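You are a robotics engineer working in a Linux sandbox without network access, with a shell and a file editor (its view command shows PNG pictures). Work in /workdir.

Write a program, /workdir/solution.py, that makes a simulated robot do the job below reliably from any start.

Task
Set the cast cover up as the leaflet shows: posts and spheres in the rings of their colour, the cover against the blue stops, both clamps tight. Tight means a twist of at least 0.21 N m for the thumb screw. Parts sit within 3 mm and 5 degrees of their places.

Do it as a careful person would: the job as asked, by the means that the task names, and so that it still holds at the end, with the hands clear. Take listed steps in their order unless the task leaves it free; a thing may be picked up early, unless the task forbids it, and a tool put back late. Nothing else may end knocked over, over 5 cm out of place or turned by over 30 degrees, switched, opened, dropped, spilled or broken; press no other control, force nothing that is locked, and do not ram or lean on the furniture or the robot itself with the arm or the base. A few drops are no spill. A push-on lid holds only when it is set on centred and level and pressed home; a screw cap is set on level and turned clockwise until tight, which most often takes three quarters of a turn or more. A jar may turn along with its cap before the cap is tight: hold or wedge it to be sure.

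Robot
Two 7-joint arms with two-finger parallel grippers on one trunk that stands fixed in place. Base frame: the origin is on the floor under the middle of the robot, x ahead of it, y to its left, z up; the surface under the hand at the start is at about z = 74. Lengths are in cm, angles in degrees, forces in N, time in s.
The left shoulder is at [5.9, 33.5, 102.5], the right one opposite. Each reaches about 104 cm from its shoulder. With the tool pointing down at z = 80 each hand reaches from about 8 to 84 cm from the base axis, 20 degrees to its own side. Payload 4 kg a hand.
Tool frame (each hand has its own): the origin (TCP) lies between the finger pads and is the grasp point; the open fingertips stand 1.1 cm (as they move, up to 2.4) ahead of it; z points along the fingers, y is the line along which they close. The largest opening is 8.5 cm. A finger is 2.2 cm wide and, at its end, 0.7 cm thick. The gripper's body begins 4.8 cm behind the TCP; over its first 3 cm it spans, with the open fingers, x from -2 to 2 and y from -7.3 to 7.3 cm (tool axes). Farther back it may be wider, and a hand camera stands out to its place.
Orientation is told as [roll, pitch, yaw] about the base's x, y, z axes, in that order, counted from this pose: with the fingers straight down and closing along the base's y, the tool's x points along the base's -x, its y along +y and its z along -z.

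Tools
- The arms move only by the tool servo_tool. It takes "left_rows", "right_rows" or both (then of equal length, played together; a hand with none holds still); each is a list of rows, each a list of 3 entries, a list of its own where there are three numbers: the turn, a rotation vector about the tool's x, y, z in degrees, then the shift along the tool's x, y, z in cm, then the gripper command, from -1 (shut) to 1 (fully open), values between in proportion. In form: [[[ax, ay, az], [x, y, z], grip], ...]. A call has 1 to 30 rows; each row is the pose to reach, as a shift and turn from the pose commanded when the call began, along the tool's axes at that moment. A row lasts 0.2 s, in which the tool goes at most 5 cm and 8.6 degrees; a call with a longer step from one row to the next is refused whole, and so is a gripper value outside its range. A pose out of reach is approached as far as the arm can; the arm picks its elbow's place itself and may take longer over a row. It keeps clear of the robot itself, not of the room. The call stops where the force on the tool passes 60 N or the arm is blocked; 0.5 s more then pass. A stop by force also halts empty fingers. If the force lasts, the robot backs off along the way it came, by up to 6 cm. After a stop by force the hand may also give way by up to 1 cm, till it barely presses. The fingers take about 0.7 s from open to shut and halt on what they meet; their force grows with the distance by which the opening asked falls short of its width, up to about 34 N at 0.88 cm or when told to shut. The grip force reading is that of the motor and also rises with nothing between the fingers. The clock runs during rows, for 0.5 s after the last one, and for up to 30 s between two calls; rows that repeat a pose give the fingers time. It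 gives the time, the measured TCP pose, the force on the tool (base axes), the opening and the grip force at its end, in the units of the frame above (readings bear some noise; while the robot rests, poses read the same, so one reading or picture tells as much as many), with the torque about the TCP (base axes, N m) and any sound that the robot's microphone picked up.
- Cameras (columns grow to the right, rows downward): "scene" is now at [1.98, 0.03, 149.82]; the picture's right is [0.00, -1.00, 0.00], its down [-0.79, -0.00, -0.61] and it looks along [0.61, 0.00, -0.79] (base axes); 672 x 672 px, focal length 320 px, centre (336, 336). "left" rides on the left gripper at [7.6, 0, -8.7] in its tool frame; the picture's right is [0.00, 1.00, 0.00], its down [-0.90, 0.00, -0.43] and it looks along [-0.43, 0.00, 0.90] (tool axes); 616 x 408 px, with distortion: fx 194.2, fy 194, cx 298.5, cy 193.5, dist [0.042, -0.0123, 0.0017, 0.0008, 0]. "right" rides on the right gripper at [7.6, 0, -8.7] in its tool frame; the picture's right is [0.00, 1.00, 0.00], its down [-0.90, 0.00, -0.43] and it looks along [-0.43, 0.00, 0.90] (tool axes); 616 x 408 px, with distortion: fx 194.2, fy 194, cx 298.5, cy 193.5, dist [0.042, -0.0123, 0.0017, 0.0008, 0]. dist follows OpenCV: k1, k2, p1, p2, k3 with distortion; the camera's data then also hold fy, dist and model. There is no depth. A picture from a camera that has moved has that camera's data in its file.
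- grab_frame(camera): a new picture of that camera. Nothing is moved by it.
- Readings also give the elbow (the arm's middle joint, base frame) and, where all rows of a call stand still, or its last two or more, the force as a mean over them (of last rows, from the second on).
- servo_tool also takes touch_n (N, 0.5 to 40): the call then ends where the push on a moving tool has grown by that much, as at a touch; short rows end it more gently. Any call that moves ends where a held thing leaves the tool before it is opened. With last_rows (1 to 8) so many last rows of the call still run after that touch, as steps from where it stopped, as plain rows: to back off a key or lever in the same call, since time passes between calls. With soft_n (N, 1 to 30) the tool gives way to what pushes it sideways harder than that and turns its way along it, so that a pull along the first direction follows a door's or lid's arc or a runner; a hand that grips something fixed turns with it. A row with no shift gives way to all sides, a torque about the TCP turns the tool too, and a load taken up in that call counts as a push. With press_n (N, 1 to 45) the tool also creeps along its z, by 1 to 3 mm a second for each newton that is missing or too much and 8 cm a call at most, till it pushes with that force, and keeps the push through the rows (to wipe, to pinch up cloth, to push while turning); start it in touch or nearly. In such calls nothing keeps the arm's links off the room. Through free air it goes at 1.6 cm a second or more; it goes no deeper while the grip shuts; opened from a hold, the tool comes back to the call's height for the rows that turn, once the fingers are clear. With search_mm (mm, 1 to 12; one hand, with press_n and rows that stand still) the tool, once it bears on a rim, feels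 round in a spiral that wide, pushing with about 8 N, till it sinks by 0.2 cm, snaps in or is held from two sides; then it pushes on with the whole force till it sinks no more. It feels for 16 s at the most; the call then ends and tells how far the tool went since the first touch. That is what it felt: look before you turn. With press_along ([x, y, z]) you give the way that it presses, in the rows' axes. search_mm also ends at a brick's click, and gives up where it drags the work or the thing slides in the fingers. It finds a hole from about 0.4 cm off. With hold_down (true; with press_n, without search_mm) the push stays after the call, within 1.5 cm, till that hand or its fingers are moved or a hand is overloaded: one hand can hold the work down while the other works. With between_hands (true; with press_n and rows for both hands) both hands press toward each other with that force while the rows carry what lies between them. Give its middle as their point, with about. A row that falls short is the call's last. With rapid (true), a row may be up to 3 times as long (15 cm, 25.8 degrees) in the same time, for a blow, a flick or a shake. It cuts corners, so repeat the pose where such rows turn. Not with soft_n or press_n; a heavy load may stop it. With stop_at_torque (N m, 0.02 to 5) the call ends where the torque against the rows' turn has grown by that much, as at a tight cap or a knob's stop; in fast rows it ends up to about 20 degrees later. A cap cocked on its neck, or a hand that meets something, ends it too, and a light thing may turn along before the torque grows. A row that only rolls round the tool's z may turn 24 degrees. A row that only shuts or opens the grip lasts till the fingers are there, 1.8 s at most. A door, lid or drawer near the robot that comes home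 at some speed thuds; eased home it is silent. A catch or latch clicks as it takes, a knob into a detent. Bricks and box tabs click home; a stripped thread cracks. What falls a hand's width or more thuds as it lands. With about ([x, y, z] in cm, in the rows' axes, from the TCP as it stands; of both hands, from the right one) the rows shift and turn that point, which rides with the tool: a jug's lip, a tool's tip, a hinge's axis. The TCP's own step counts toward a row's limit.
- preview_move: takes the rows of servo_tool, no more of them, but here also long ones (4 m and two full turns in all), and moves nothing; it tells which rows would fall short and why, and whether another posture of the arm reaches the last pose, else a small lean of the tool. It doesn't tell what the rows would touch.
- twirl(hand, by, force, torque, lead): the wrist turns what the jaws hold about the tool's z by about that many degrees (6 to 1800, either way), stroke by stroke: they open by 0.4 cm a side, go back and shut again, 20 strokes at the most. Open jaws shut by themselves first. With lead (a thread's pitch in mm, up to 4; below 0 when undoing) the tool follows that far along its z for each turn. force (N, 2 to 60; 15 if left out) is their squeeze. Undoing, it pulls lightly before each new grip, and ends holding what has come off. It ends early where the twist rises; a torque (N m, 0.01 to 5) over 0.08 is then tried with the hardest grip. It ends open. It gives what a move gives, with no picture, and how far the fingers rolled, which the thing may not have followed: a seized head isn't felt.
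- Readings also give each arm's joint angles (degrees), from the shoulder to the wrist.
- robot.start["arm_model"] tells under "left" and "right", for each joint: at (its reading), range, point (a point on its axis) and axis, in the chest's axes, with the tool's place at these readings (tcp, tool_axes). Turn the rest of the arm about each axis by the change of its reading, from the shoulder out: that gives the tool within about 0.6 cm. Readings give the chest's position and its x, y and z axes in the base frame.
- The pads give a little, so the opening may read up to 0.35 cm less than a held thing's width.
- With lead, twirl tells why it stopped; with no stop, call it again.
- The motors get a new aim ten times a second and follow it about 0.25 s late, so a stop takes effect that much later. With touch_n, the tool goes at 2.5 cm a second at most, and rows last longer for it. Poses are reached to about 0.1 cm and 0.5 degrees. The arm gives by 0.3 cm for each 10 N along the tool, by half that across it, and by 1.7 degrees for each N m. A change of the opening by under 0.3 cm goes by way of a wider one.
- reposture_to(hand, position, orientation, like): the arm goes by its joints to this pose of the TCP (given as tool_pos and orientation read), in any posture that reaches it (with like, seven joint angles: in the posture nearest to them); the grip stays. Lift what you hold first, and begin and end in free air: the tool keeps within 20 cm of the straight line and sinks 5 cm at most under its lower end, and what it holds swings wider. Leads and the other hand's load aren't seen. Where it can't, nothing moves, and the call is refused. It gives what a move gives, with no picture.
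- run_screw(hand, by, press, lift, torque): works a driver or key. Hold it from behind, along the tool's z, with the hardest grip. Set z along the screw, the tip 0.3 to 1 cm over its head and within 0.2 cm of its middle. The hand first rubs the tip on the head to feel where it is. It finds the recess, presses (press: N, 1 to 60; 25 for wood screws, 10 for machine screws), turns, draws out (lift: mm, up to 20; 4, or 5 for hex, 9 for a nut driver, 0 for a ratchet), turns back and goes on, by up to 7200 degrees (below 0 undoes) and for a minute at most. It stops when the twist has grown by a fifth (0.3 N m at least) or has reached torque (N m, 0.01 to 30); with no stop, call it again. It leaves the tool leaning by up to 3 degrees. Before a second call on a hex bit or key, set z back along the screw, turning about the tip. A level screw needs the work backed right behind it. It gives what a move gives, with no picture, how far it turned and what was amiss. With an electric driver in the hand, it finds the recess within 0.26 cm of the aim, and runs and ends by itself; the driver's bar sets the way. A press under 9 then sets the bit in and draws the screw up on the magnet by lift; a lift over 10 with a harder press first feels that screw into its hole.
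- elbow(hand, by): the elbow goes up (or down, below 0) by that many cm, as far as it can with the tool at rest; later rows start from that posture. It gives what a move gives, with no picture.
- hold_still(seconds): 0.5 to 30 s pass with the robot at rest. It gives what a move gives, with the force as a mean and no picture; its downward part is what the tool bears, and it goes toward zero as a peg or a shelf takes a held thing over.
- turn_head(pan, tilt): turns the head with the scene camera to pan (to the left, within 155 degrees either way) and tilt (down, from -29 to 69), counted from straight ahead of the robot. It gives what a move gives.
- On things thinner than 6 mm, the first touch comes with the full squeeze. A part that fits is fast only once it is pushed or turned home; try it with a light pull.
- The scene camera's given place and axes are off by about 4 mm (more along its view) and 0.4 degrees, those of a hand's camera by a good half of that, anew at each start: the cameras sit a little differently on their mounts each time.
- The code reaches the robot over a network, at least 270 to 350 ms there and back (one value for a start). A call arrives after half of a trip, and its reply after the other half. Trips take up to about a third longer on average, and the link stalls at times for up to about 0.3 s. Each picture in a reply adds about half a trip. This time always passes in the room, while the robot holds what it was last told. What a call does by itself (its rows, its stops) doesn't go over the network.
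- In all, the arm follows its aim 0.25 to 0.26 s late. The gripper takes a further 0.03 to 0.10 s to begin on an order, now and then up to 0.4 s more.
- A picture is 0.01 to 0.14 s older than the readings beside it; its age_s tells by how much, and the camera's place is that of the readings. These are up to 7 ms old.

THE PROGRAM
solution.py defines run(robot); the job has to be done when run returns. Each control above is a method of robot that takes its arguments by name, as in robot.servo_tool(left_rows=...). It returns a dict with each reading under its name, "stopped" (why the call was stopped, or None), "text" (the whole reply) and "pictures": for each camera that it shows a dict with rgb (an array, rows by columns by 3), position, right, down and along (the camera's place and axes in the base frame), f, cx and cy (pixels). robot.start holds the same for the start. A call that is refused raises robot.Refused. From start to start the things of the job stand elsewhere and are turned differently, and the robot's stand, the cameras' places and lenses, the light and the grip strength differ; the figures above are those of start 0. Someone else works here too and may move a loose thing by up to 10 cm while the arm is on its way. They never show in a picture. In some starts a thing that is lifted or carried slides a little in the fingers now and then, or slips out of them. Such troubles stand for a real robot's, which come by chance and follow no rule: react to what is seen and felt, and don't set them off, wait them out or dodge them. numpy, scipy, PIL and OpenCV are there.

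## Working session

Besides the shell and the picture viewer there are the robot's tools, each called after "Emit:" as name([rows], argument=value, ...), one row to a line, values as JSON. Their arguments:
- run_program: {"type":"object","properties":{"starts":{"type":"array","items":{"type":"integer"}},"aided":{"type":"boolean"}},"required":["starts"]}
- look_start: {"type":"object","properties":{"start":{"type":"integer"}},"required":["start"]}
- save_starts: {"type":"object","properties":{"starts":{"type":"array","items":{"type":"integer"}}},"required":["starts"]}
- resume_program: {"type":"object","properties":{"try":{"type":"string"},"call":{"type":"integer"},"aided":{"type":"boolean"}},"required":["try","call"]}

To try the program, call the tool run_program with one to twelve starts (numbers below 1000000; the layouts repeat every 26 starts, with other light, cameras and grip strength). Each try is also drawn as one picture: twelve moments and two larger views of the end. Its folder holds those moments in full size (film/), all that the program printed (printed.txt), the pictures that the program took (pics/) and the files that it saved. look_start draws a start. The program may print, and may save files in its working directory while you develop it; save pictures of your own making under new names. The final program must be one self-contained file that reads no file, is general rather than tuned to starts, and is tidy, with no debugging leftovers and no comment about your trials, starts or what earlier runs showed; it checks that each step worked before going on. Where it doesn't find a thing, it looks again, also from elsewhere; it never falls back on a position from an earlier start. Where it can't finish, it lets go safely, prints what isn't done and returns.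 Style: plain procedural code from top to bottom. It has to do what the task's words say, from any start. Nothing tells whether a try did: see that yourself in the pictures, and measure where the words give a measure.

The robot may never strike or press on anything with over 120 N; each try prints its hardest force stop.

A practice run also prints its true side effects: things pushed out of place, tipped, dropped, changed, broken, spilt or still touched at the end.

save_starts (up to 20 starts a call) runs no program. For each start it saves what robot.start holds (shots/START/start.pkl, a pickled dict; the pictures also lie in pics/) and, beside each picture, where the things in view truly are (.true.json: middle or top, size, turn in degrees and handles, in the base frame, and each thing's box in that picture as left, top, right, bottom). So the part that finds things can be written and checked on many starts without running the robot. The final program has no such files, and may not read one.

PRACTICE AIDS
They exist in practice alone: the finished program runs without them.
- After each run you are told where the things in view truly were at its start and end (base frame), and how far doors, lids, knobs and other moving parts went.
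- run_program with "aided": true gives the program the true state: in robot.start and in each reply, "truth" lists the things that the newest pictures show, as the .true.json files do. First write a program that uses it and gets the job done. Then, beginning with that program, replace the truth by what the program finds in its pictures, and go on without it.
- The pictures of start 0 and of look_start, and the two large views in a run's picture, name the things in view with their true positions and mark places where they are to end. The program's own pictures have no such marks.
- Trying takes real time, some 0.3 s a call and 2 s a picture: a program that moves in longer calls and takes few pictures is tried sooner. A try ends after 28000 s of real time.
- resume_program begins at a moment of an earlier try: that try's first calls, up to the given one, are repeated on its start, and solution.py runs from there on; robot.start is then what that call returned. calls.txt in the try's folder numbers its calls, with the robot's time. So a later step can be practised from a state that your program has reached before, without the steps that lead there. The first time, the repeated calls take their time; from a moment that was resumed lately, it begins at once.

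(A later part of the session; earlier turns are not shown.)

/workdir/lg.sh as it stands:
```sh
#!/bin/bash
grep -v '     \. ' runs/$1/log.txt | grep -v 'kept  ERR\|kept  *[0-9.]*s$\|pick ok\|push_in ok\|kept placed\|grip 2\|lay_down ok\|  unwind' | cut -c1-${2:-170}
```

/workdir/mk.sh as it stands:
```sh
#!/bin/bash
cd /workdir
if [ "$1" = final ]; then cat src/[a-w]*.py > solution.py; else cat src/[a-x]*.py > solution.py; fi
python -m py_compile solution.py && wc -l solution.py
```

Emit:
resume_program(try="024_start442", call=365, aided=true)

```text
start 442: the program ran to its end; ended at 871 s after 29 calls; force stops 0; side effects: none; picture: runs/025_start442/film.png
truly, at the start (base frame, cm): standoff middle [54.0, 39.7, 75.9], turned -21.0 degrees; rest button middle [54.7, 27.7, 75.0], turned 126.0 degrees; standoff middle [38.7, -13.0, 75.9], turned -129.0 degrees; rest button middle [33.2, 17.0, 75.0], turned 31.0 degrees; standoff middle [37.0, 13.0, 75.9], turned 115.0 degrees; rest button middle [67.2, -1.7, 74.8], turned -90.0 degrees; stop post middle [65.8, 35.3, 77.1], turned 79.0 degrees; stop post middle [51.2, 24.5, 77.8], turned -90.0 degrees; stop post middle [54.8, 21.9, 77.1], turned -65.0 degrees; datum sphere middle [37.5, -21.5, 77.3], turned -101.0 degrees; datum sphere middle [45.4, -37.7, 78.0], turned -90.0 degrees; datum sphere middle [47.7, -19.4, 77.3], turned 29.0 degrees; datum sphere middle [57.0, -34.9, 75.4], turned 44.0 degrees; cast gearbox cover middle [65.6, 23.9, 75.7], turned -98.0 degrees; heel pillar middle [60.5, -21.2, 77.3], turned 76.0 degrees; clamp strap middle [52.4, 1.2, 76.2], turned 164.0 degrees
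truly, at the end (base frame, cm): standoff middle [56.0, 0.0, 76.2], turned -81.0 degrees; rest button middle [56.0, 0.0, 78.2], turned -54.0 degrees; standoff middle [52.0, -8.0, 76.2], turned -150.0 degrees; rest button middle [52.0, -8.0, 78.2], turned -50.0 degrees; standoff middle [48.0, 0.0, 76.2], turned 143.0 degrees; rest button middle [48.0, 0.0, 78.2], turned 170.0 degrees; stop post middle [65.8, 35.3, 77.1], turned 79.0 degrees; stop post middle [51.2, 24.5, 77.8], turned -90.0 degrees; stop post middle [54.8, 21.9, 77.1], turned -65.0 degrees; datum sphere middle [37.5, -21.5, 77.3], turned -101.0 degrees; datum sphere middle [45.4, -37.7, 78.0], turned -90.0 degrees; datum sphere middle [47.7, -19.4, 77.3], turned 29.0 degrees; datum sphere middle [57.0, -34.9, 75.4], turned 44.0 degrees; cast gearbox cover middle [65.6, 23.9, 75.7], turned -98.0 degrees; heel pillar middle [60.5, -21.2, 77.3], turned 76.0 degrees; clamp strap middle [61.9, 43.5, 74.6], turned 45.0 degrees
```

```bash
cd /workdir; ./lg.sh 025_start442 | head -20; ./mk.sh final; cp solution.py old/final_026.py; rm -rf old/src_026; cp -r src old/src_026
```

```text
368  813.9   revise button [-0.37 -3.97  3.3 ] t90 moved [-0.    0.01  0.43]  ERR [ 0.03  0.04 -0.  ] true tilt 87 0.6s
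368  813.9 PLAN button [-0.37 -3.97  3.3 ] t90 right to [-0.  -4.   2.5]  cost 6.2 lean -30 60 gap 0.90 4.3s
394  868.5   final cover [13.6  27.89 -1.6 ] t0 False 
394  868.5   final strap [-2.83 43.94 -1.59] t0 False 
394  868.5   final strap [12.55 50.06 -1.59] t0 False 
394  868.5   final pillar [  8.51 -17.19  -0.3 ] t0 False 
394  868.5   final pillar [-13.37 -32.99  -0.3 ] t0 False 
394  868.5   final post [ 2.78 25.9  -0.3 ] t0 False 
394  868.5   final post [13.75 39.31 -0.3 ] t0 False 
394  868.5   final post [-0.79 28.5   0.4 ] t0 False 
394  868.5   final sphere [-14.58 -17.52  -0.3 ] t0 False 
394  868.5   final sphere [ -4.34 -15.4   -0.3 ] t0 False 
394  868.5   final sphere [ -6.63 -33.75   0.4 ] t0 False 
394  868.5   final screw [ 18.67 -30.73  -0.17] t87 False 
394  868.5   final screw [ 24.79 -33.14  -0.24] t82 False 
394  868.5   final sphere [  3.11 -30.43  -0.8 ] t74 False 
394  868.5 END real 460 s post
1994 solution.py
```

Emit:
run_program(starts=[598,644,678,706,734,763])

```text
start 598: the program ran to its end; ended at 1802 s after 758 calls; force stops 0; side effects: none; picture: runs/026_start598/film.png
truly, at the start (base frame, cm): standoff middle [54.0, 39.7, 75.9], turned -21.0 degrees; rest button middle [54.7, 27.7, 75.0], turned 126.0 degrees; standoff middle [38.7, -13.0, 75.9], turned -129.0 degrees; rest button middle [33.2, 17.0, 75.0], turned 31.0 degrees; standoff middle [37.0, 13.0, 75.9], turned 115.0 degrees; rest button middle [67.2, -1.7, 74.8], turned -90.0 degrees; stop post middle [65.8, 35.3, 77.1], turned 79.0 degrees; stop post middle [51.2, 24.5, 77.8], turned -90.0 degrees; stop post middle [54.8, 21.9, 77.1], turned -65.0 degrees; datum sphere middle [37.5, -21.5, 77.3], turned -101.0 degrees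; datum sphere middle [45.4, -37.7, 78.0], turned -90.0 degrees; datum sphere middle [47.7, -19.4, 77.3], turned 29.0 degrees; datum sphere middle [57.0, -34.9, 75.4], turned 44.0 degrees; cast gearbox cover middle [65.6, 23.9, 75.7], turned -98.0 degrees; heel pillar middle [60.5, -21.2, 77.3], turned 76.0 degrees; clamp strap middle [52.4, 1.2, 76.2], turned 164.0 degrees
truly, at the end (base frame, cm): standoff middle [48.0, 0.0, 76.2], turned 132.0 degrees; stop post middle [60.0, 0.0, 77.4], turned 137.0 degrees; stop post middle [60.0, -8.0, 77.4], turned -45.0 degrees; stop post middle [48.0, 4.0, 77.4], turned -120.0 degrees; datum sphere middle [60.0, -16.0, 77.6], turned -147.0 degrees; datum sphere middle [44.0, -16.0, 77.6], turned -94.0 degrees; datum sphere middle [44.0, 8.0, 77.6], turned 44.0 degrees; datum sphere middle [60.0, 8.0, 77.6], turned 115.0 degrees; cast gearbox cover middle [52.8, -3.9, 81.0], turned -90.0 degrees; heel pillar middle [52.0, -16.0, 77.6], turned 87.0 degrees; clamp strap middle [52.0, -12.3, 80.6], turned -89.0 degrees; heel pillar middle [52.0, 8.0, 77.6], turned -160.0 degrees; clamp strap middle [52.0, 4.3, 80.6], turned 90.0 degrees; thumb screw middle [52.0, -12.0, 79.0], turned 150.0 degrees; thumb screw middle [52.0, 4.0, 79.0], turned -172.0 degrees; standoff holder middle [45.9, 24.5, 75.0], turned -90.0 degrees
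Done.

start 644: the program ran to its end; ended at 1818 s after 760 calls; force stops 0; side effects: none; picture: runs/026_start644/film.png
truly, at the start (base frame, cm): standoff middle [39.7, 10.7, 75.9], turned -151.0 degrees; rest button middle [55.2, 35.2, 75.0], turned 65.0 degrees; standoff middle [72.8, 15.2, 75.9], turned 139.0 degrees; rest button middle [56.0, 18.1, 75.0], turned 19.0 degrees; standoff middle [37.8, 5.8, 75.9], turned 150.0 degrees; rest button middle [41.5, 42.0, 75.0], turned -82.0 degrees; stop post middle [37.2, 40.0, 77.1], turned -39.0 degrees; stop post middle [51.2, 29.5, 77.8], turned -90.0 degrees; stop post middle [56.5, 23.1, 75.0], turned 51.0 degrees; datum sphere middle [43.6, -16.3, 77.3], turned 14.0 degrees; datum sphere middle [45.4, -32.7, 78.0], turned -90.0 degrees; datum sphere middle [50.6, -27.5, 78.0], turned -90.0 degrees; datum sphere middle [63.6, -43.5, 77.3], turned 6.0 degrees; cast gearbox cover middle [67.6, 31.9, 75.7], turned -92.0 degrees; heel pillar middle [38.2, -3.2, 75.0], turned -103.0 degrees; clamp strap middle [35.2, -9.3, 74.6], turned 102.0 degrees
truly, at the end (base frame, cm): standoff middle [48.0, 5.0, 76.2], turned -178.0 degrees; stop post middle [60.0, 5.0, 77.4], turned -169.0 degrees; stop post middle [48.0, 9.0, 77.4], turned -122.0 degrees; stop post middle [60.0, -3.0, 77.4], turned 22.0 degrees; datum sphere middle [60.0, 13.0, 77.6], turned -53.0 degrees; datum sphere middle [44.0, -11.0, 77.6], turned -90.0 degrees; datum sphere middle [44.0, 13.0, 77.6], turned 35.0 degrees; datum sphere middle [60.0, -11.0, 77.6], turned -79.0 degrees; cast gearbox cover middle [52.8, 1.1, 81.0], turned -90.0 degrees; heel pillar middle [52.0, 13.0, 77.6], turned 47.0 degrees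; clamp strap middle [52.0, -7.2, 80.6], turned -90.0 degrees; heel pillar middle [52.0, -11.0, 77.6], turned 102.0 degrees; clamp strap middle [52.0, 9.3, 80.6], turned 90.0 degrees; thumb screw middle [52.0, -7.0, 79.0], turned 111.0 degrees; thumb screw middle [52.0, 9.0, 79.0], turned 40.0 degrees; standoff holder middle [46.0, 29.5, 75.0], turned -90.0 degrees
Done.

start 678: the program ran to its end; ended at 1729 s after 757 calls; force stops 0; side effects: none; picture: runs/026_start678/film.png
truly, at the start (base frame, cm): standoff middle [52.5, 21.8, 75.9], turned -23.0 degrees; rest button middle [29.4, 45.3, 75.0], turned 129.0 degrees; standoff middle [31.1, 21.3, 75.9], turned -174.0 degrees; rest button middle [56.8, 46.1, 75.0], turned 58.0 degrees; standoff middle [39.0, 18.0, 76.2], turned 12.0 degrees; rest button middle [43.1, -2.0, 75.7], turned 77.0 degrees; stop post middle [48.1, 45.6, 77.1], turned 169.0 degrees; stop post middle [42.0, 49.1, 77.1], turned 97.0 degrees; stop post middle [44.3, 27.4, 77.8], turned -94.0 degrees; datum sphere middle [30.2, -16.4, 77.3], turned 146.0 degrees; datum sphere middle [37.0, -30.2, 78.0], turned -89.0 degrees; datum sphere middle [49.5, -17.7, 77.3], turned 168.0 degrees; datum sphere middle [42.2, -30.1, 78.0], turned -89.0 degrees; cast gearbox cover middle [61.5, 35.4, 75.7], turned 179.0 degrees; heel pillar middle [31.4, 17.0, 77.3], turned 29.0 degrees; clamp strap middle [67.6, -23.2, 75.6], turned 16.0 degrees
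truly, at the end (base frame, cm): standoff middle [47.0, 2.0, 76.2], turned 80.0 degrees; standoff middle [43.0, 10.0, 76.2], turned -138.0 degrees; stop post middle [55.1, 2.0, 77.5], turned 88.0 degrees; stop post middle [55.0, 10.0, 77.4], turned -58.0 degrees; stop post middle [43.0, 14.0, 77.4], turned -95.0 degrees; datum sphere middle [39.0, 18.0, 77.6], turned -78.0 degrees; datum sphere middle [39.0, -6.0, 77.6], turned 91.0 degrees; datum sphere middle [55.0, 18.0, 77.6], turned 102.0 degrees; datum sphere middle [55.0, -6.0, 77.6], turned -89.0 degrees; cast gearbox cover middle [47.8, 6.2, 81.0], turned -90.0 degrees; heel pillar middle [47.0, 18.0, 77.6], turned -66.0 degrees; clamp strap middle [47.0, 14.2, 80.6], turned 90.0 degrees; heel pillar middle [47.0, -6.0, 77.6], turned -4.0 degrees; clamp strap middle [47.0, -2.3, 80.6], turned -90.0 degrees; thumb screw middle [47.0, -2.0, 79.0], turned 69.0 degrees; thumb screw middle [47.0, 14.0, 79.0], turned 157.0 degrees
Done.

start 706: the program ran to its end; ended at 1526 s after 591 calls; force stops 0; side effects: none; picture: runs/026_start706/film.png
truly, at the start (base frame, cm): standoff middle [37.2, 34.1, 75.9], turned 103.0 degrees; rest button middle [35.4, 15.5, 75.0], turned -90.0 degrees; standoff middle [35.9, 4.3, 75.9], turned 36.0 degrees; rest button middle [40.4, 30.0, 75.0], turned 156.0 degrees; standoff middle [70.4, -14.9, 75.9], turned 69.0 degrees; rest button middle [36.2, 8.8, 75.0], turned -172.0 degrees; stop post middle [48.5, 32.3, 77.1], turned 53.0 degrees; stop post middle [60.7, 11.8, 77.1], turned -154.0 degrees; stop post middle [41.9, 7.1, 77.1], turned 166.0 degrees; datum sphere middle [38.1, -36.0, 77.3], turned -102.0 degrees; datum sphere middle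 [39.8, -50.5, 77.3], turned -106.0 degrees; datum sphere middle [48.0, -29.6, 77.3], turned 8.0 degrees; datum sphere middle [50.7, -43.7, 78.0], turned -91.0 degrees; cast gearbox cover middle [65.6, 22.2, 75.7], turned 92.0 degrees; heel pillar middle [40.3, -25.4, 77.3], turned -161.0 degrees; clamp strap middle [46.5, -19.4, 76.2], turned -117.0 degrees
truly, at the end (base frame, cm): stop post middle [60.0, -13.0, 77.5], turned 41.0 degrees; stop post middle [60.0, -5.0, 77.5], turned 159.0 degrees; stop post middle [48.0, -1.0, 77.5], turned 118.0 degrees; datum sphere middle [44.0, 3.0, 77.6], turned -110.0 degrees; datum sphere middle [44.0, -21.0, 77.6], turned -75.0 degrees; datum sphere middle [60.0, 3.0, 77.6], turned -59.0 degrees; datum sphere middle [60.0, -21.0, 77.6], turned -73.0 degrees; cast gearbox cover middle [52.9, -8.7, 81.0], turned -90.0 degrees; heel pillar middle [52.0, -21.0, 77.6], turned -143.0 degrees; clamp strap middle [52.0, -0.7, 80.6], turned 90.0 degrees; heel pillar middle [52.0, 3.0, 77.6], turned 50.0 degrees; clamp strap middle [52.0, -17.3, 80.6], turned -90.0 degrees; thumb screw middle [52.0, -17.0, 79.0], turned 102.0 degrees; thumb screw middle [52.0, -1.0, 79.0], turned -179.0 degrees; standoff holder middle [46.0, 19.5, 75.0], turned -90.0 degrees; sphere holder middle [48.2, -38.4, 75.0], turned -91.0 degrees
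Done.

start 734: the program ran to its end; ended at 2057 s after 883 calls; force stops 0; side effects: none; picture: runs/026_start734/film.png
truly, at the start (base frame, cm): standoff middle [45.5, 47.9, 75.9], turned -86.0 degrees; rest button middle [42.8, 18.9, 74.8], turned 89.0 degrees; standoff middle [66.0, 51.7, 75.9], turned 136.0 degrees; rest button middle [59.6, 46.4, 75.0], turned 66.0 degrees; standoff middle [64.6, 26.4, 75.9], turned -158.0 degrees; rest button middle [40.0, 25.1, 75.0], turned -170.0 degrees; stop post middle [55.2, 43.3, 77.1], turned -170.0 degrees; stop post middle [56.2, 34.5, 77.8], turned -90.0 degrees; stop post middle [62.0, 30.9, 75.0], turned 90.0 degrees; datum sphere middle [51.5, -11.3, 77.3], turned -134.0 degrees; datum sphere middle [41.7, -19.5, 77.3], turned -107.0 degrees; datum sphere middle [62.2, -24.1, 75.9], turned -158.0 degrees; datum sphere middle [57.6, -30.8, 78.0], turned 9.0 degrees; cast gearbox cover middle [74.0, 36.5, 75.7], turned -88.0 degrees; heel pillar middle [40.8, -10.4, 77.3], turned 171.0 degrees; clamp strap middle [74.1, 4.0, 74.6], turned -90.0 degrees
truly, at the end (base frame, cm): standoff middle [53.0, 10.0, 76.2], turned 118.0 degrees; standoff middle [57.0, 2.0, 76.2], turned 105.0 degrees; stop post middle [65.0, 10.0, 77.4], turned 112.0 degrees; stop post middle [53.0, 14.0, 77.4], turned -135.0 degrees; stop post middle [65.0, 2.0, 77.4], turned -91.0 degrees; datum sphere middle [49.0, 18.0, 77.6], turned -79.0 degrees; datum sphere middle [49.0, -6.0, 77.6], turned -83.0 degrees; datum sphere middle [65.0, 18.0, 77.6], turned -49.0 degrees; datum sphere middle [65.0, -6.0, 77.6], turned 50.0 degrees; cast gearbox cover middle [57.8, 6.2, 81.0], turned -90.0 degrees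; heel pillar middle [57.0, -6.0, 77.6], turned 66.0 degrees; clamp strap middle [57.0, -2.3, 80.6], turned -90.0 degrees; heel pillar middle [57.0, 18.0, 77.6], turned -125.0 degrees; clamp strap middle [57.0, 14.3, 80.6], turned 91.0 degrees; thumb screw middle [57.0, 14.0, 79.0], turned -24.0 degrees; thumb screw middle [57.0, -2.0, 79.0], turned 47.0 degrees
Done.

start 763: the program ran to its end; ended at 1816 s after 708 calls; force stops 0; side effects: none; picture: runs/026_start763/film.png
truly, at the start (base frame, cm): standoff middle [26.7, 41.0, 75.9], turned -16.0 degrees; rest button middle [25.5, 26.7, 75.0], turned -41.0 degrees; standoff middle [59.2, 12.6, 75.9], turned -176.0 degrees; rest button middle [23.1, 41.6, 75.0], turned -178.0 degrees; standoff middle [31.6, 48.2, 75.9], turned 169.0 degrees; rest button middle [26.2, 6.6, 75.0], turned 175.0 degrees; stop post middle [44.7, 46.5, 77.1], turned 126.0 degrees; stop post middle [41.7, 33.9, 77.8], turned -92.0 degrees; stop post middle [54.7, 19.1, 77.1], turned -14.0 degrees; datum sphere middle [26.5, -23.8, 77.3], turned 83.0 degrees; datum sphere middle [36.6, -32.6, 77.3], turned 107.0 degrees; datum sphere middle [39.0, -19.3, 78.0], turned -88.0 degrees; datum sphere middle [46.1, -39.3, 77.3], turned 97.0 degrees; cast gearbox cover middle [57.1, 41.4, 75.7], turned -14.0 degrees; heel pillar middle [27.8, -0.8, 77.3], turned 32.0 degrees; clamp strap middle [59.7, 1.4, 74.6], turned 122.0 degrees
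truly, at the end (base frame, cm): stop post middle [38.0, 14.1, 77.5], turned 108.0 degrees; stop post middle [50.0, 10.0, 77.4], turned 132.0 degrees; stop post middle [50.0, 2.0, 77.4], turned -100.0 degrees; datum sphere middle [34.0, 18.0, 77.6], turned -131.0 degrees; datum sphere middle [34.0, -6.0, 77.6], turned 107.0 degrees; datum sphere middle [50.0, 18.0, 77.6], turned -177.0 degrees; datum sphere middle [50.0, -6.0, 77.6], turned 50.0 degrees; cast gearbox cover middle [42.8, 6.3, 81.0], turned -90.0 degrees; heel pillar middle [42.0, -6.0, 77.6], turned -79.0 degrees; clamp strap middle [42.0, -2.3, 80.6], turned -90.0 degrees; heel pillar middle [42.0, 18.0, 77.6], turned 17.0 degrees; clamp strap middle [42.0, 14.3, 80.6], turned 90.0 degrees; thumb screw middle [42.0, 14.0, 79.0], turned 158.0 degrees; thumb screw middle [42.0, -2.0, 79.0], turned 163.0 degrees; clamp holder middle [53.0, -22.5, 75.8], turned -90.0 degrees; standoff holder middle [36.5, 34.0, 75.0], turned -92.0 degrees
Done.
```

```bash
cd /workdir; cmp solution.py old/final_026.py && echo same; grep -n "#" solution.py | grep -v "# -----" | cut -c1-190; grep -n "print(\|open(\|import " solution.py; python - <<'E'
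import ast,re
s=open('/workdir/solution.py').read(); t=ast.parse(s)
names=[n.name for n in t.body if isinstance(n,ast.FunctionDef)]+[x.id for n in t.body if isinstance(n,ast.Assign) for g in n.targets for x in ast.walk(g) if isinstance(x,ast.Name)]
print('unused',[n for n in names if len(re.findall(r'\b'+n+r'\b',s))<2], 'twice',[n for n in set(names) if names.count(n)>1], 'longest',max(map(len,s.split('\n'))))
E
```

```text
same
30:TIGHTENING_TORQUE = 0.3  # N m, with a margin over the 0.21 that count as tight
32:S = {}  # what is known during a run: the robot, its last readings, the things and the pictures
92:# Log brightness against the table, red against blue, green against both: their means and spreads.
117:# How a metal looks where it mirrors what is above, and where it mirrors the ground.
159:SCREW_REACH = 4.0  # from a strap's heel hole to its screw hole
162:# A round part has its axis along z and its origin at the shoulder on which it sits.
197:LYING_TILT = {'sphere': 83.5, 'screw': 81.5}  # the other round parts lie level
207:# The leaflet's steps in their order, with the places of the parts in the plate's frame.
595:AT_REST = 1.2  # how much a pose in which a thing can rest is preferred to one that fits as well
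1046:TIGHT, EASY, BODY, TRAVEL = 0.2, 0.4, 0.6, 2.0  # sideways margins of the height maps
1047:BACK_OFF = 9.0  # how far a hand stands back from a grasp to look at it
1059:# Where the pads may hold a part: a frame whose y is the closing line, the width there, and a stretch of its z.
1070:# Poorer holds, for a part that lies too close to something for a usual one.
1080:# How far a part goes into its place, and how much of that way it may fall once it is let go.
1536:# Survey stations of the left camera: x and y from the plate, yaw and lean. The right one mirrors them in another order.
1571:        # Which way a pillar or a button points shows in its outline, but hardly in the area that it covers.
1766:    # A sphere can pivot between the pads, so that the hand sinks although the stud stays outside.
1922:    S['edges'] = np.array([[-19, -55], [40, 55]])  # the stretch that the survey covers, until the edges are found in it
8:from functools import cache
9:from itertools import product
11:import cv2
12:import numpy as np
13:from numpy.linalg import inv, norm
14:from scipy.ndimage import gaussian_filter
15:from scipy.optimize import differential_evolution, least_squares
16:from scipy.spatial import ConvexHull, cKDTree
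17:from scipy.spatial.transform import Rotation
1984:        print('Not done: the fixture plate was not found.')
1989:        print(f'The work was broken off by {error!r}.')
1994:    print('Not done: ' + ', '.join(left_to_do()) + '.' if left_to_do() else 'Done.')
unused [] twice [] longest 149
```

Emit:
run_program(starts=[792,819,850,882,892,915])

```text
start 792: the program ran to its end; ended at 1389 s after 571 calls; force stops 0; side effects: none; picture: runs/027_start792/film.png
truly, at the start (base frame, cm): standoff middle [51.2, 36.1, 75.9], turned -13.0 degrees; rest button middle [32.1, 39.3, 75.0], turned 85.0 degrees; standoff middle [32.2, 3.2, 75.9], turned -24.0 degrees; rest button middle [40.7, 16.8, 75.0], turned 132.0 degrees; standoff middle [61.2, 19.2, 75.9], turned 66.0 degrees; rest button middle [36.0, 39.3, 75.0], turned -162.0 degrees; stop post middle [54.3, 41.7, 77.1], turned 169.0 degrees; stop post middle [46.2, 29.5, 77.8], turned -90.0 degrees; stop post middle [54.2, 19.3, 77.1], turned 1.0 degrees; datum sphere middle [42.8, -15.6, 77.3], turned -156.0 degrees; datum sphere middle [38.4, -32.7, 78.0], turned -93.0 degrees; datum sphere middle [49.6, -25.1, 77.3], turned 122.0 degrees; datum sphere middle [43.6, -33.0, 78.0], turned -93.0 degrees; cast gearbox cover middle [68.7, 34.5, 75.7], turned -16.0 degrees; heel pillar middle [64.7, 2.8, 77.3], turned 102.0 degrees; clamp strap middle [32.4, -31.7, 74.6], turned -63.0 degrees
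truly, at the end (base frame, cm): standoff middle [43.0, 5.0, 76.2], turned -55.0 degrees; stop post middle [43.0, 9.0, 77.4], turned 143.0 degrees; stop post middle [55.1, 5.0, 77.5], turned -121.0 degrees; stop post middle [55.0, -3.0, 77.5], turned -33.0 degrees; datum sphere middle [39.0, -11.0, 77.6], turned 75.0 degrees; datum sphere middle [39.0, 13.0, 77.6], turned 87.0 degrees; datum sphere middle [55.0, 13.0, 77.6], turned 62.0 degrees; datum sphere middle [55.0, -11.0, 77.6], turned -92.0 degrees; cast gearbox cover middle [47.9, 1.1, 81.0], turned -90.0 degrees; heel pillar middle [47.0, 13.0, 77.6], turned -1.0 degrees; clamp strap middle [47.0, -7.3, 80.6], turned -90.0 degrees; heel pillar middle [47.0, -11.0, 77.6], turned 97.0 degrees; clamp strap middle [47.0, 9.3, 80.6], turned 90.0 degrees; thumb screw middle [47.0, 9.0, 79.0], turned -40.0 degrees; thumb screw middle [47.0, -7.0, 79.0], turned -54.0 degrees; sphere holder middle [41.3, -27.6, 75.0], turned -93.0 degrees
Done.

start 819: the program ran to its end; ended at 3072 s after 1033 calls; force stops 0; side effects: none; picture: runs/027_start819/film.png
truly, at the start (base frame, cm): standoff middle [51.5, 43.6, 75.9], turned 11.0 degrees; rest button middle [35.3, 21.7, 76.1], turned 127.0 degrees; standoff middle [46.9, 44.8, 75.9], turned -159.0 degrees; rest button middle [39.6, 42.8, 75.0], turned -117.0 degrees; standoff middle [38.1, 20.1, 75.0], turned 1.0 degrees; rest button middle [31.1, 11.9, 75.0], turned -56.0 degrees; stop post middle [47.5, 35.6, 77.8], turned -87.0 degrees; stop post middle [42.0, 16.8, 77.1], turned -177.0 degrees; stop post middle [51.1, 17.3, 77.1], turned -140.0 degrees; datum sphere middle [32.2, -15.2, 77.3], turned 5.0 degrees; datum sphere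 middle [38.9, -38.0, 77.3], turned 160.0 degrees; datum sphere middle [52.7, -18.9, 77.3], turned 14.0 degrees; datum sphere middle [45.6, -32.7, 78.0], turned -90.0 degrees; cast gearbox cover middle [60.2, 27.8, 75.7], turned -89.0 degrees; heel pillar middle [48.9, -47.5, 77.3], turned 0.0 degrees; clamp strap middle [54.0, -4.3, 76.2], turned 175.0 degrees
truly, at the end (base frame, cm): standoff middle [43.0, 5.0, 76.2], turned 170.0 degrees; stop post middle [43.0, 9.0, 77.4], turned -121.0 degrees; stop post middle [55.0, -3.0, 77.5], turned 142.0 degrees; stop post middle [55.1, 5.0, 77.5], turned -136.0 degrees; datum sphere middle [39.0, 13.0, 77.6], turned 140.0 degrees; datum sphere middle [39.0, -11.0, 77.6], turned 130.0 degrees; datum sphere middle [55.0, 13.0, 77.6], turned 70.0 degrees; datum sphere middle [55.0, -11.0, 77.6], turned -95.0 degrees; cast gearbox cover middle [47.9, 1.2, 81.0], turned -90.0 degrees; heel pillar middle [47.0, 13.0, 77.6], turned -101.0 degrees; clamp strap middle [47.0, -7.3, 80.6], turned -90.0 degrees; heel pillar middle [47.0, -11.0, 77.6], turned -8.0 degrees; clamp strap middle [47.0, 9.3, 80.6], turned 90.0 degrees; thumb screw middle [47.0, 9.0, 79.0], turned 133.0 degrees; thumb screw middle [47.0, -7.0, 79.0], turned -38.0 degrees; standoff holder middle [42.5, 30.2, 75.0], turned -87.0 degrees
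Done.

start 850: the program ran to its end; ended at 1459 s after 595 calls; force stops 0; side effects: none; picture: runs/027_start850/film.png
truly, at the start (base frame, cm): standoff middle [64.4, 20.1, 75.9], turned 3.0 degrees; rest button middle [41.9, 16.9, 74.8], turned 153.0 degrees; standoff middle [36.3, 30.2, 75.9], turned 150.0 degrees; rest button middle [35.7, 23.6, 75.0], turned -50.0 degrees; standoff middle [71.3, 20.3, 75.9], turned -105.0 degrees; rest button middle [39.4, 11.9, 75.0], turned -159.0 degrees; stop post middle [60.4, 33.7, 77.1], turned -178.0 degrees; stop post middle [61.3, 41.0, 77.1], turned 95.0 degrees; stop post middle [59.4, 22.4, 77.1], turned -131.0 degrees; datum sphere middle [47.5, -17.1, 76.0], turned -108.0 degrees; datum sphere middle [45.4, -32.7, 78.0], turned -90.0 degrees; datum sphere middle [54.8, -23.6, 75.0], turned -26.0 degrees; datum sphere middle [50.6, -32.7, 78.0], turned -90.0 degrees; cast gearbox cover middle [71.8, 31.2, 75.7], turned 179.0 degrees; heel pillar middle [39.2, -20.4, 77.3], turned 127.0 degrees; clamp strap middle [49.2, 2.1, 76.2], turned -32.0 degrees
truly, at the end (base frame, cm): standoff middle [48.0, 5.0, 76.2], turned -11.0 degrees; stop post middle [60.0, 5.0, 77.4], turned 8.0 degrees; stop post middle [48.0, 9.1, 77.5], turned -54.0 degrees; stop post middle [60.0, -3.0, 77.5], turned -43.0 degrees; datum sphere middle [44.0, 13.0, 77.6], turned 110.0 degrees; datum sphere middle [60.0, -11.0, 77.6], turned -90.0 degrees; datum sphere middle [60.0, 13.0, 77.6], turned -71.0 degrees; datum sphere middle [44.0, -11.0, 77.6], turned -91.0 degrees; cast gearbox cover middle [52.8, 1.3, 81.0], turned -90.0 degrees; heel pillar middle [52.0, -11.0, 77.6], turned 129.0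 degrees; clamp strap middle [52.1, 9.3, 80.6], turned 90.0 degrees; heel pillar middle [52.0, 13.0, 77.6], turned -33.0 degrees; clamp strap middle [52.0, -7.3, 80.6], turned -89.0 degrees; thumb screw middle [52.0, 9.0, 79.0], turned 97.0 degrees; thumb screw middle [52.0, -7.0, 79.0], turned 59.0 degrees; standoff holder middle [46.0, 29.5, 75.0], turned -90.0 degrees
Done.

start 882: the program ran to its end; ended at 2251 s after 992 calls; force stops 0; side effects: none; picture: runs/027_start882/film.png
truly, at the start (base frame, cm): standoff middle [38.1, 40.9, 75.0], turned 91.0 degrees; rest button middle [44.2, 28.2, 75.0], turned 160.0 degrees; standoff middle [71.4, 18.3, 75.0], turned 78.0 degrees; rest button middle [43.0, 21.1, 75.0], turned -163.0 degrees; standoff middle [68.8, 24.6, 75.9], turned 158.0 degrees; rest button middle [74.4, 28.5, 75.0], turned -90.0 degrees; stop post middle [51.2, 54.2, 75.0], turned 3.0 degrees; stop post middle [60.0, 40.8, 75.0], turned -133.0 degrees; stop post middle [62.6, 27.4, 77.1], turned 75.0 degrees; datum sphere middle [54.2, -4.3, 75.9], turned -78.0 degrees; datum sphere middle [50.4, -22.7, 78.0], turned -90.0 degrees; datum sphere middle [55.6, -17.5, 78.0], turned -90.0 degrees; datum sphere middle [55.6, -22.7, 78.0], turned -90.0 degrees; cast gearbox cover middle [69.7, 43.5, 75.7], turned -94.0 degrees; heel pillar middle [49.4, -7.3, 75.9], turned -67.0 degrees; clamp strap middle [44.6, -19.0, 74.6], turned 99.0 degrees
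truly, at the end (base frame, cm): standoff middle [53.0, 15.0, 76.2], turned -126.0 degrees; stop post middle [53.0, 19.0, 77.5], turned 48.0 degrees; stop post middle [65.1, 7.0, 77.5], turned -72.0 degrees; stop post middle [65.1, 15.0, 77.5], turned 104.0 degrees; datum sphere middle [65.0, 23.0, 77.6], turned -162.0 degrees; datum sphere middle [49.0, -1.0, 77.6], turned -90.0 degrees; datum sphere middle [49.0, 23.0, 77.6], turned -54.0 degrees; datum sphere middle [65.0, -1.0, 77.6], turned -35.0 degrees; cast gearbox cover middle [57.9, 11.3, 81.0], turned -90.0 degrees; heel pillar middle [57.0, 23.0, 77.6], turned 38.0 degrees; clamp strap middle [57.1, 19.2, 80.6], turned 91.0 degrees; heel pillar middle [57.0, -1.0, 77.6], turned -27.0 degrees; clamp strap middle [57.1, 2.7, 80.6], turned -91.0 degrees; thumb screw middle [57.0, 19.0, 79.0], turned 138.0 degrees; thumb screw middle [57.0, 3.0, 79.0], turned 126.0 degrees; standoff holder middle [49.7, 42.8, 75.0], turned -88.0 degrees
Done.

start 892: the program ran to its end; ended at 1816 s after 765 calls; force stops 0; side effects: none; picture: runs/027_start892/film.png
truly, at the start (base frame, cm): standoff middle [50.6, 48.8, 75.9], turned 111.0 degrees; rest button middle [45.4, 36.4, 75.0], turned -7.0 degrees; standoff middle [78.3, 0.8, 75.0], turned 78.0 degrees; rest button middle [77.7, 42.8, 75.0], turned -62.0 degrees; standoff middle [79.3, 16.2, 75.9], turned 154.0 degrees; rest button middle [49.6, 25.1, 75.0], turned 33.0 degrees; stop post middle [68.5, 47.9, 77.1], turned -65.0 degrees; stop post middle [61.2, 34.5, 77.8], turned -90.0 degrees; stop post middle [48.7, 17.1, 77.1], turned -18.0 degrees; datum sphere middle [45.7, -1.3, 77.3], turned 6.0 degrees; datum sphere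 middle [49.4, -26.7, 77.3], turned -161.0 degrees; datum sphere middle [61.7, -24.9, 78.0], turned -86.0 degrees; datum sphere middle [62.1, -30.1, 78.0], turned -86.0 degrees; cast gearbox cover middle [73.8, 33.7, 75.7], turned -90.0 degrees; heel pillar middle [74.0, -33.5, 77.3], turned -108.0 degrees; clamp strap middle [74.5, -10.0, 74.6], turned -120.0 degrees
truly, at the end (base frame, cm): standoff middle [58.0, 10.0, 76.2], turned -7.0 degrees; standoff middle [62.0, 2.0, 76.2], turned 78.0 degrees; stop post middle [58.0, 14.0, 77.5], turned -127.0 degrees; datum sphere middle [70.0, 18.0, 77.6], turned 78.0 degrees; datum sphere middle [54.0, -6.0, 77.6], turned 98.0 degrees; datum sphere middle [54.0, 18.0, 77.6], turned -130.0 degrees; datum sphere middle [70.0, -6.0, 77.6], turned -176.0 degrees; cast gearbox cover middle [62.7, 6.3, 81.0], turned -90.0 degrees; heel pillar middle [62.0, -6.0, 77.6], turned -71.0 degrees; clamp strap middle [62.0, 14.3, 80.6], turned 91.0 degrees; heel pillar middle [62.0, 18.0, 77.6], turned 71.0 degrees; clamp strap middle [62.0, -2.2, 80.6], turned -90.0 degrees; thumb screw middle [62.0, -2.0, 79.0], turned -74.0 degrees; thumb screw middle [62.0, 14.0, 79.0], turned 83.0 degrees; standoff holder middle [56.0, 34.5, 75.0], turned -90.0 degrees; sphere holder middle [59.1, -25.1, 75.0], turned -86.0 degrees
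Done.

start 915: the program ran to its end; ended at 1632 s after 683 calls; force stops 0; side effects: none; picture: runs/027_start915/film.png
truly, at the start (base frame, cm): standoff middle [56.0, 19.6, 75.9], turned 161.0 degrees; rest button middle [58.0, 23.8, 74.8], turned -82.0 degrees; standoff middle [60.3, 15.2, 75.9], turned -63.0 degrees; rest button middle [34.8, 50.3, 75.0], turned 157.0 degrees; standoff middle [24.8, 21.9, 75.9], turned -100.0 degrees; rest button middle [47.0, 28.4, 74.8], turned 115.0 degrees; stop post middle [39.8, 56.0, 77.1], turned -77.0 degrees; stop post middle [44.8, 52.9, 77.1], turned -88.0 degrees; stop post middle [47.1, 31.9, 75.0], turned 65.0 degrees; datum sphere middle [29.5, -8.7, 77.3], turned -40.0 degrees; datum sphere middle [26.9, -16.8, 77.3], turned 110.0 degrees; datum sphere middle [41.9, -18.4, 78.0], turned -88.0 degrees; datum sphere middle [42.1, -23.6, 78.0], turned -88.0 degrees; cast gearbox cover middle [57.8, 41.6, 75.7], turned -97.0 degrees; heel pillar middle [30.0, 13.9, 77.3], turned 18.0 degrees; clamp strap middle [26.3, 1.6, 74.6], turned 92.0 degrees
truly, at the end (base frame, cm): standoff middle [38.0, 15.0, 76.2], turned -171.0 degrees; stop post middle [50.1, 7.0, 77.5], turned 123.0 degrees; stop post middle [38.0, 19.0, 77.5], turned 98.0 degrees; stop post middle [50.1, 15.0, 77.5], turned 48.0 degrees; datum sphere middle [34.0, -1.0, 77.6], turned 91.0 degrees; datum sphere middle [34.0, 23.0, 77.6], turned -112.0 degrees; datum sphere middle [50.0, 23.0, 77.6], turned -163.0 degrees; datum sphere middle [50.0, -1.0, 77.6], turned -91.0 degrees; cast gearbox cover middle [42.9, 11.2, 81.0], turned -90.0 degrees; heel pillar middle [42.0, 23.0, 77.6], turned -36.0 degrees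; clamp strap middle [42.0, 19.3, 80.6], turned 90.0 degrees; heel pillar middle [42.0, -1.0, 77.6], turned -11.0 degrees; clamp strap middle [42.0, 2.7, 80.6], turned -89.0 degrees; thumb screw middle [42.0, 19.0, 79.0], turned -6.0 degrees; thumb screw middle [42.0, 3.0, 79.0], turned -175.0 degrees; sphere holder middle [39.3, -18.5, 75.0], turned -88.0 degrees
Done.
```

```bash
cd /workdir && cmp solution.py old/final_026.py && echo same && wc -l solution.py && cat lst.py && ls -d */02[67]* 02[67]* 2>/dev/null
```

```text
same
1994 solution.py
import glob,json,os,sys,numpy as np
run=sys.argv[1]
fs=sorted(glob.glob(f'runs/{run}/pics/*.json'),key=lambda g:int(os.path.basename(g).split('_')[0]))
calls=[l.split() for l in open(f'runs/{run}/calls.txt')]
g=[c for c in calls if c[3]=='grab_frame']
rows=[]
for f,c in list(zip(fs[3:],g)):
    j=json.load(open(f)); p=np.array(j['position']); a=np.array(j['along']); d=np.array(j['down'])
    z=0.9*a-0.43*d; x=-0.43*a-0.9*d; tcp=p-7.6*x+8.7*z
    rows.append((abs(p[2]-100)<0.6,os.path.basename(f)[:-5].replace('_left','L').replace('_right','R'),c[0],c[1],'%.0f,%.0f,%.0f'%tuple(tcp)))
i=0;out=[]
while i<len(rows):
    if all(r[0] for r in rows[i:i+20]) and len(rows[i:i+20])==20: out.append(f'\nSURVEY {rows[i][1]}..{rows[i+19][1]} (call {rows[i][2]})\n'); i+=20
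    else: out.append(f'{rows[i][1]}#{rows[i][2]}({rows[i][4]})'); i+=1
print(' '.join(out)); print([c[:2] for c in calls if c[3]=='twirl'])
runs/026_start598
runs/026_start644
runs/026_start678
runs/026_start706
runs/026_start734
runs/026_start763
runs/027_start792
runs/027_start819
runs/027_start850
runs/027_start882
runs/027_start892
runs/027_start915
```

```bash
cd /workdir && for d in $(find . -maxdepth 2 -type d -name '02[67]_start*' | sort); do echo "== $d"; cat $d/printed.txt | tail -8; wc -l $d/calls.txt; grep -ci -E 'thud|left the tool|slip' $d/calls.txt; done
```

```text
== ./runs/026_start598
Done.
758 ./runs/026_start598/calls.txt
0
== ./runs/026_start644
Done.
760 ./runs/026_start644/calls.txt
0
== ./runs/026_start678
Done.
757 ./runs/026_start678/calls.txt
0
== ./runs/026_start706
Done.
591 ./runs/026_start706/calls.txt
0
== ./runs/026_start734
Done.
883 ./runs/026_start734/calls.txt
0
== ./runs/026_start763
Done.
708 ./runs/026_start763/calls.txt
0
== ./runs/027_start792
Done.
571 ./runs/027_start792/calls.txt
0
== ./runs/027_start819
Done.
1033 ./runs/027_start819/calls.txt
0
== ./runs/027_start850
Done.
595 ./runs/027_start850/calls.txt
0
== ./runs/027_start882
Done.
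990 ./runs/027_start882/calls.txt
0
== ./runs/027_start892
Done.
765 ./runs/027_start892/calls.txt
0
== ./runs/027_start915
Done.
683 ./runs/027_start915/calls.txt
0
```

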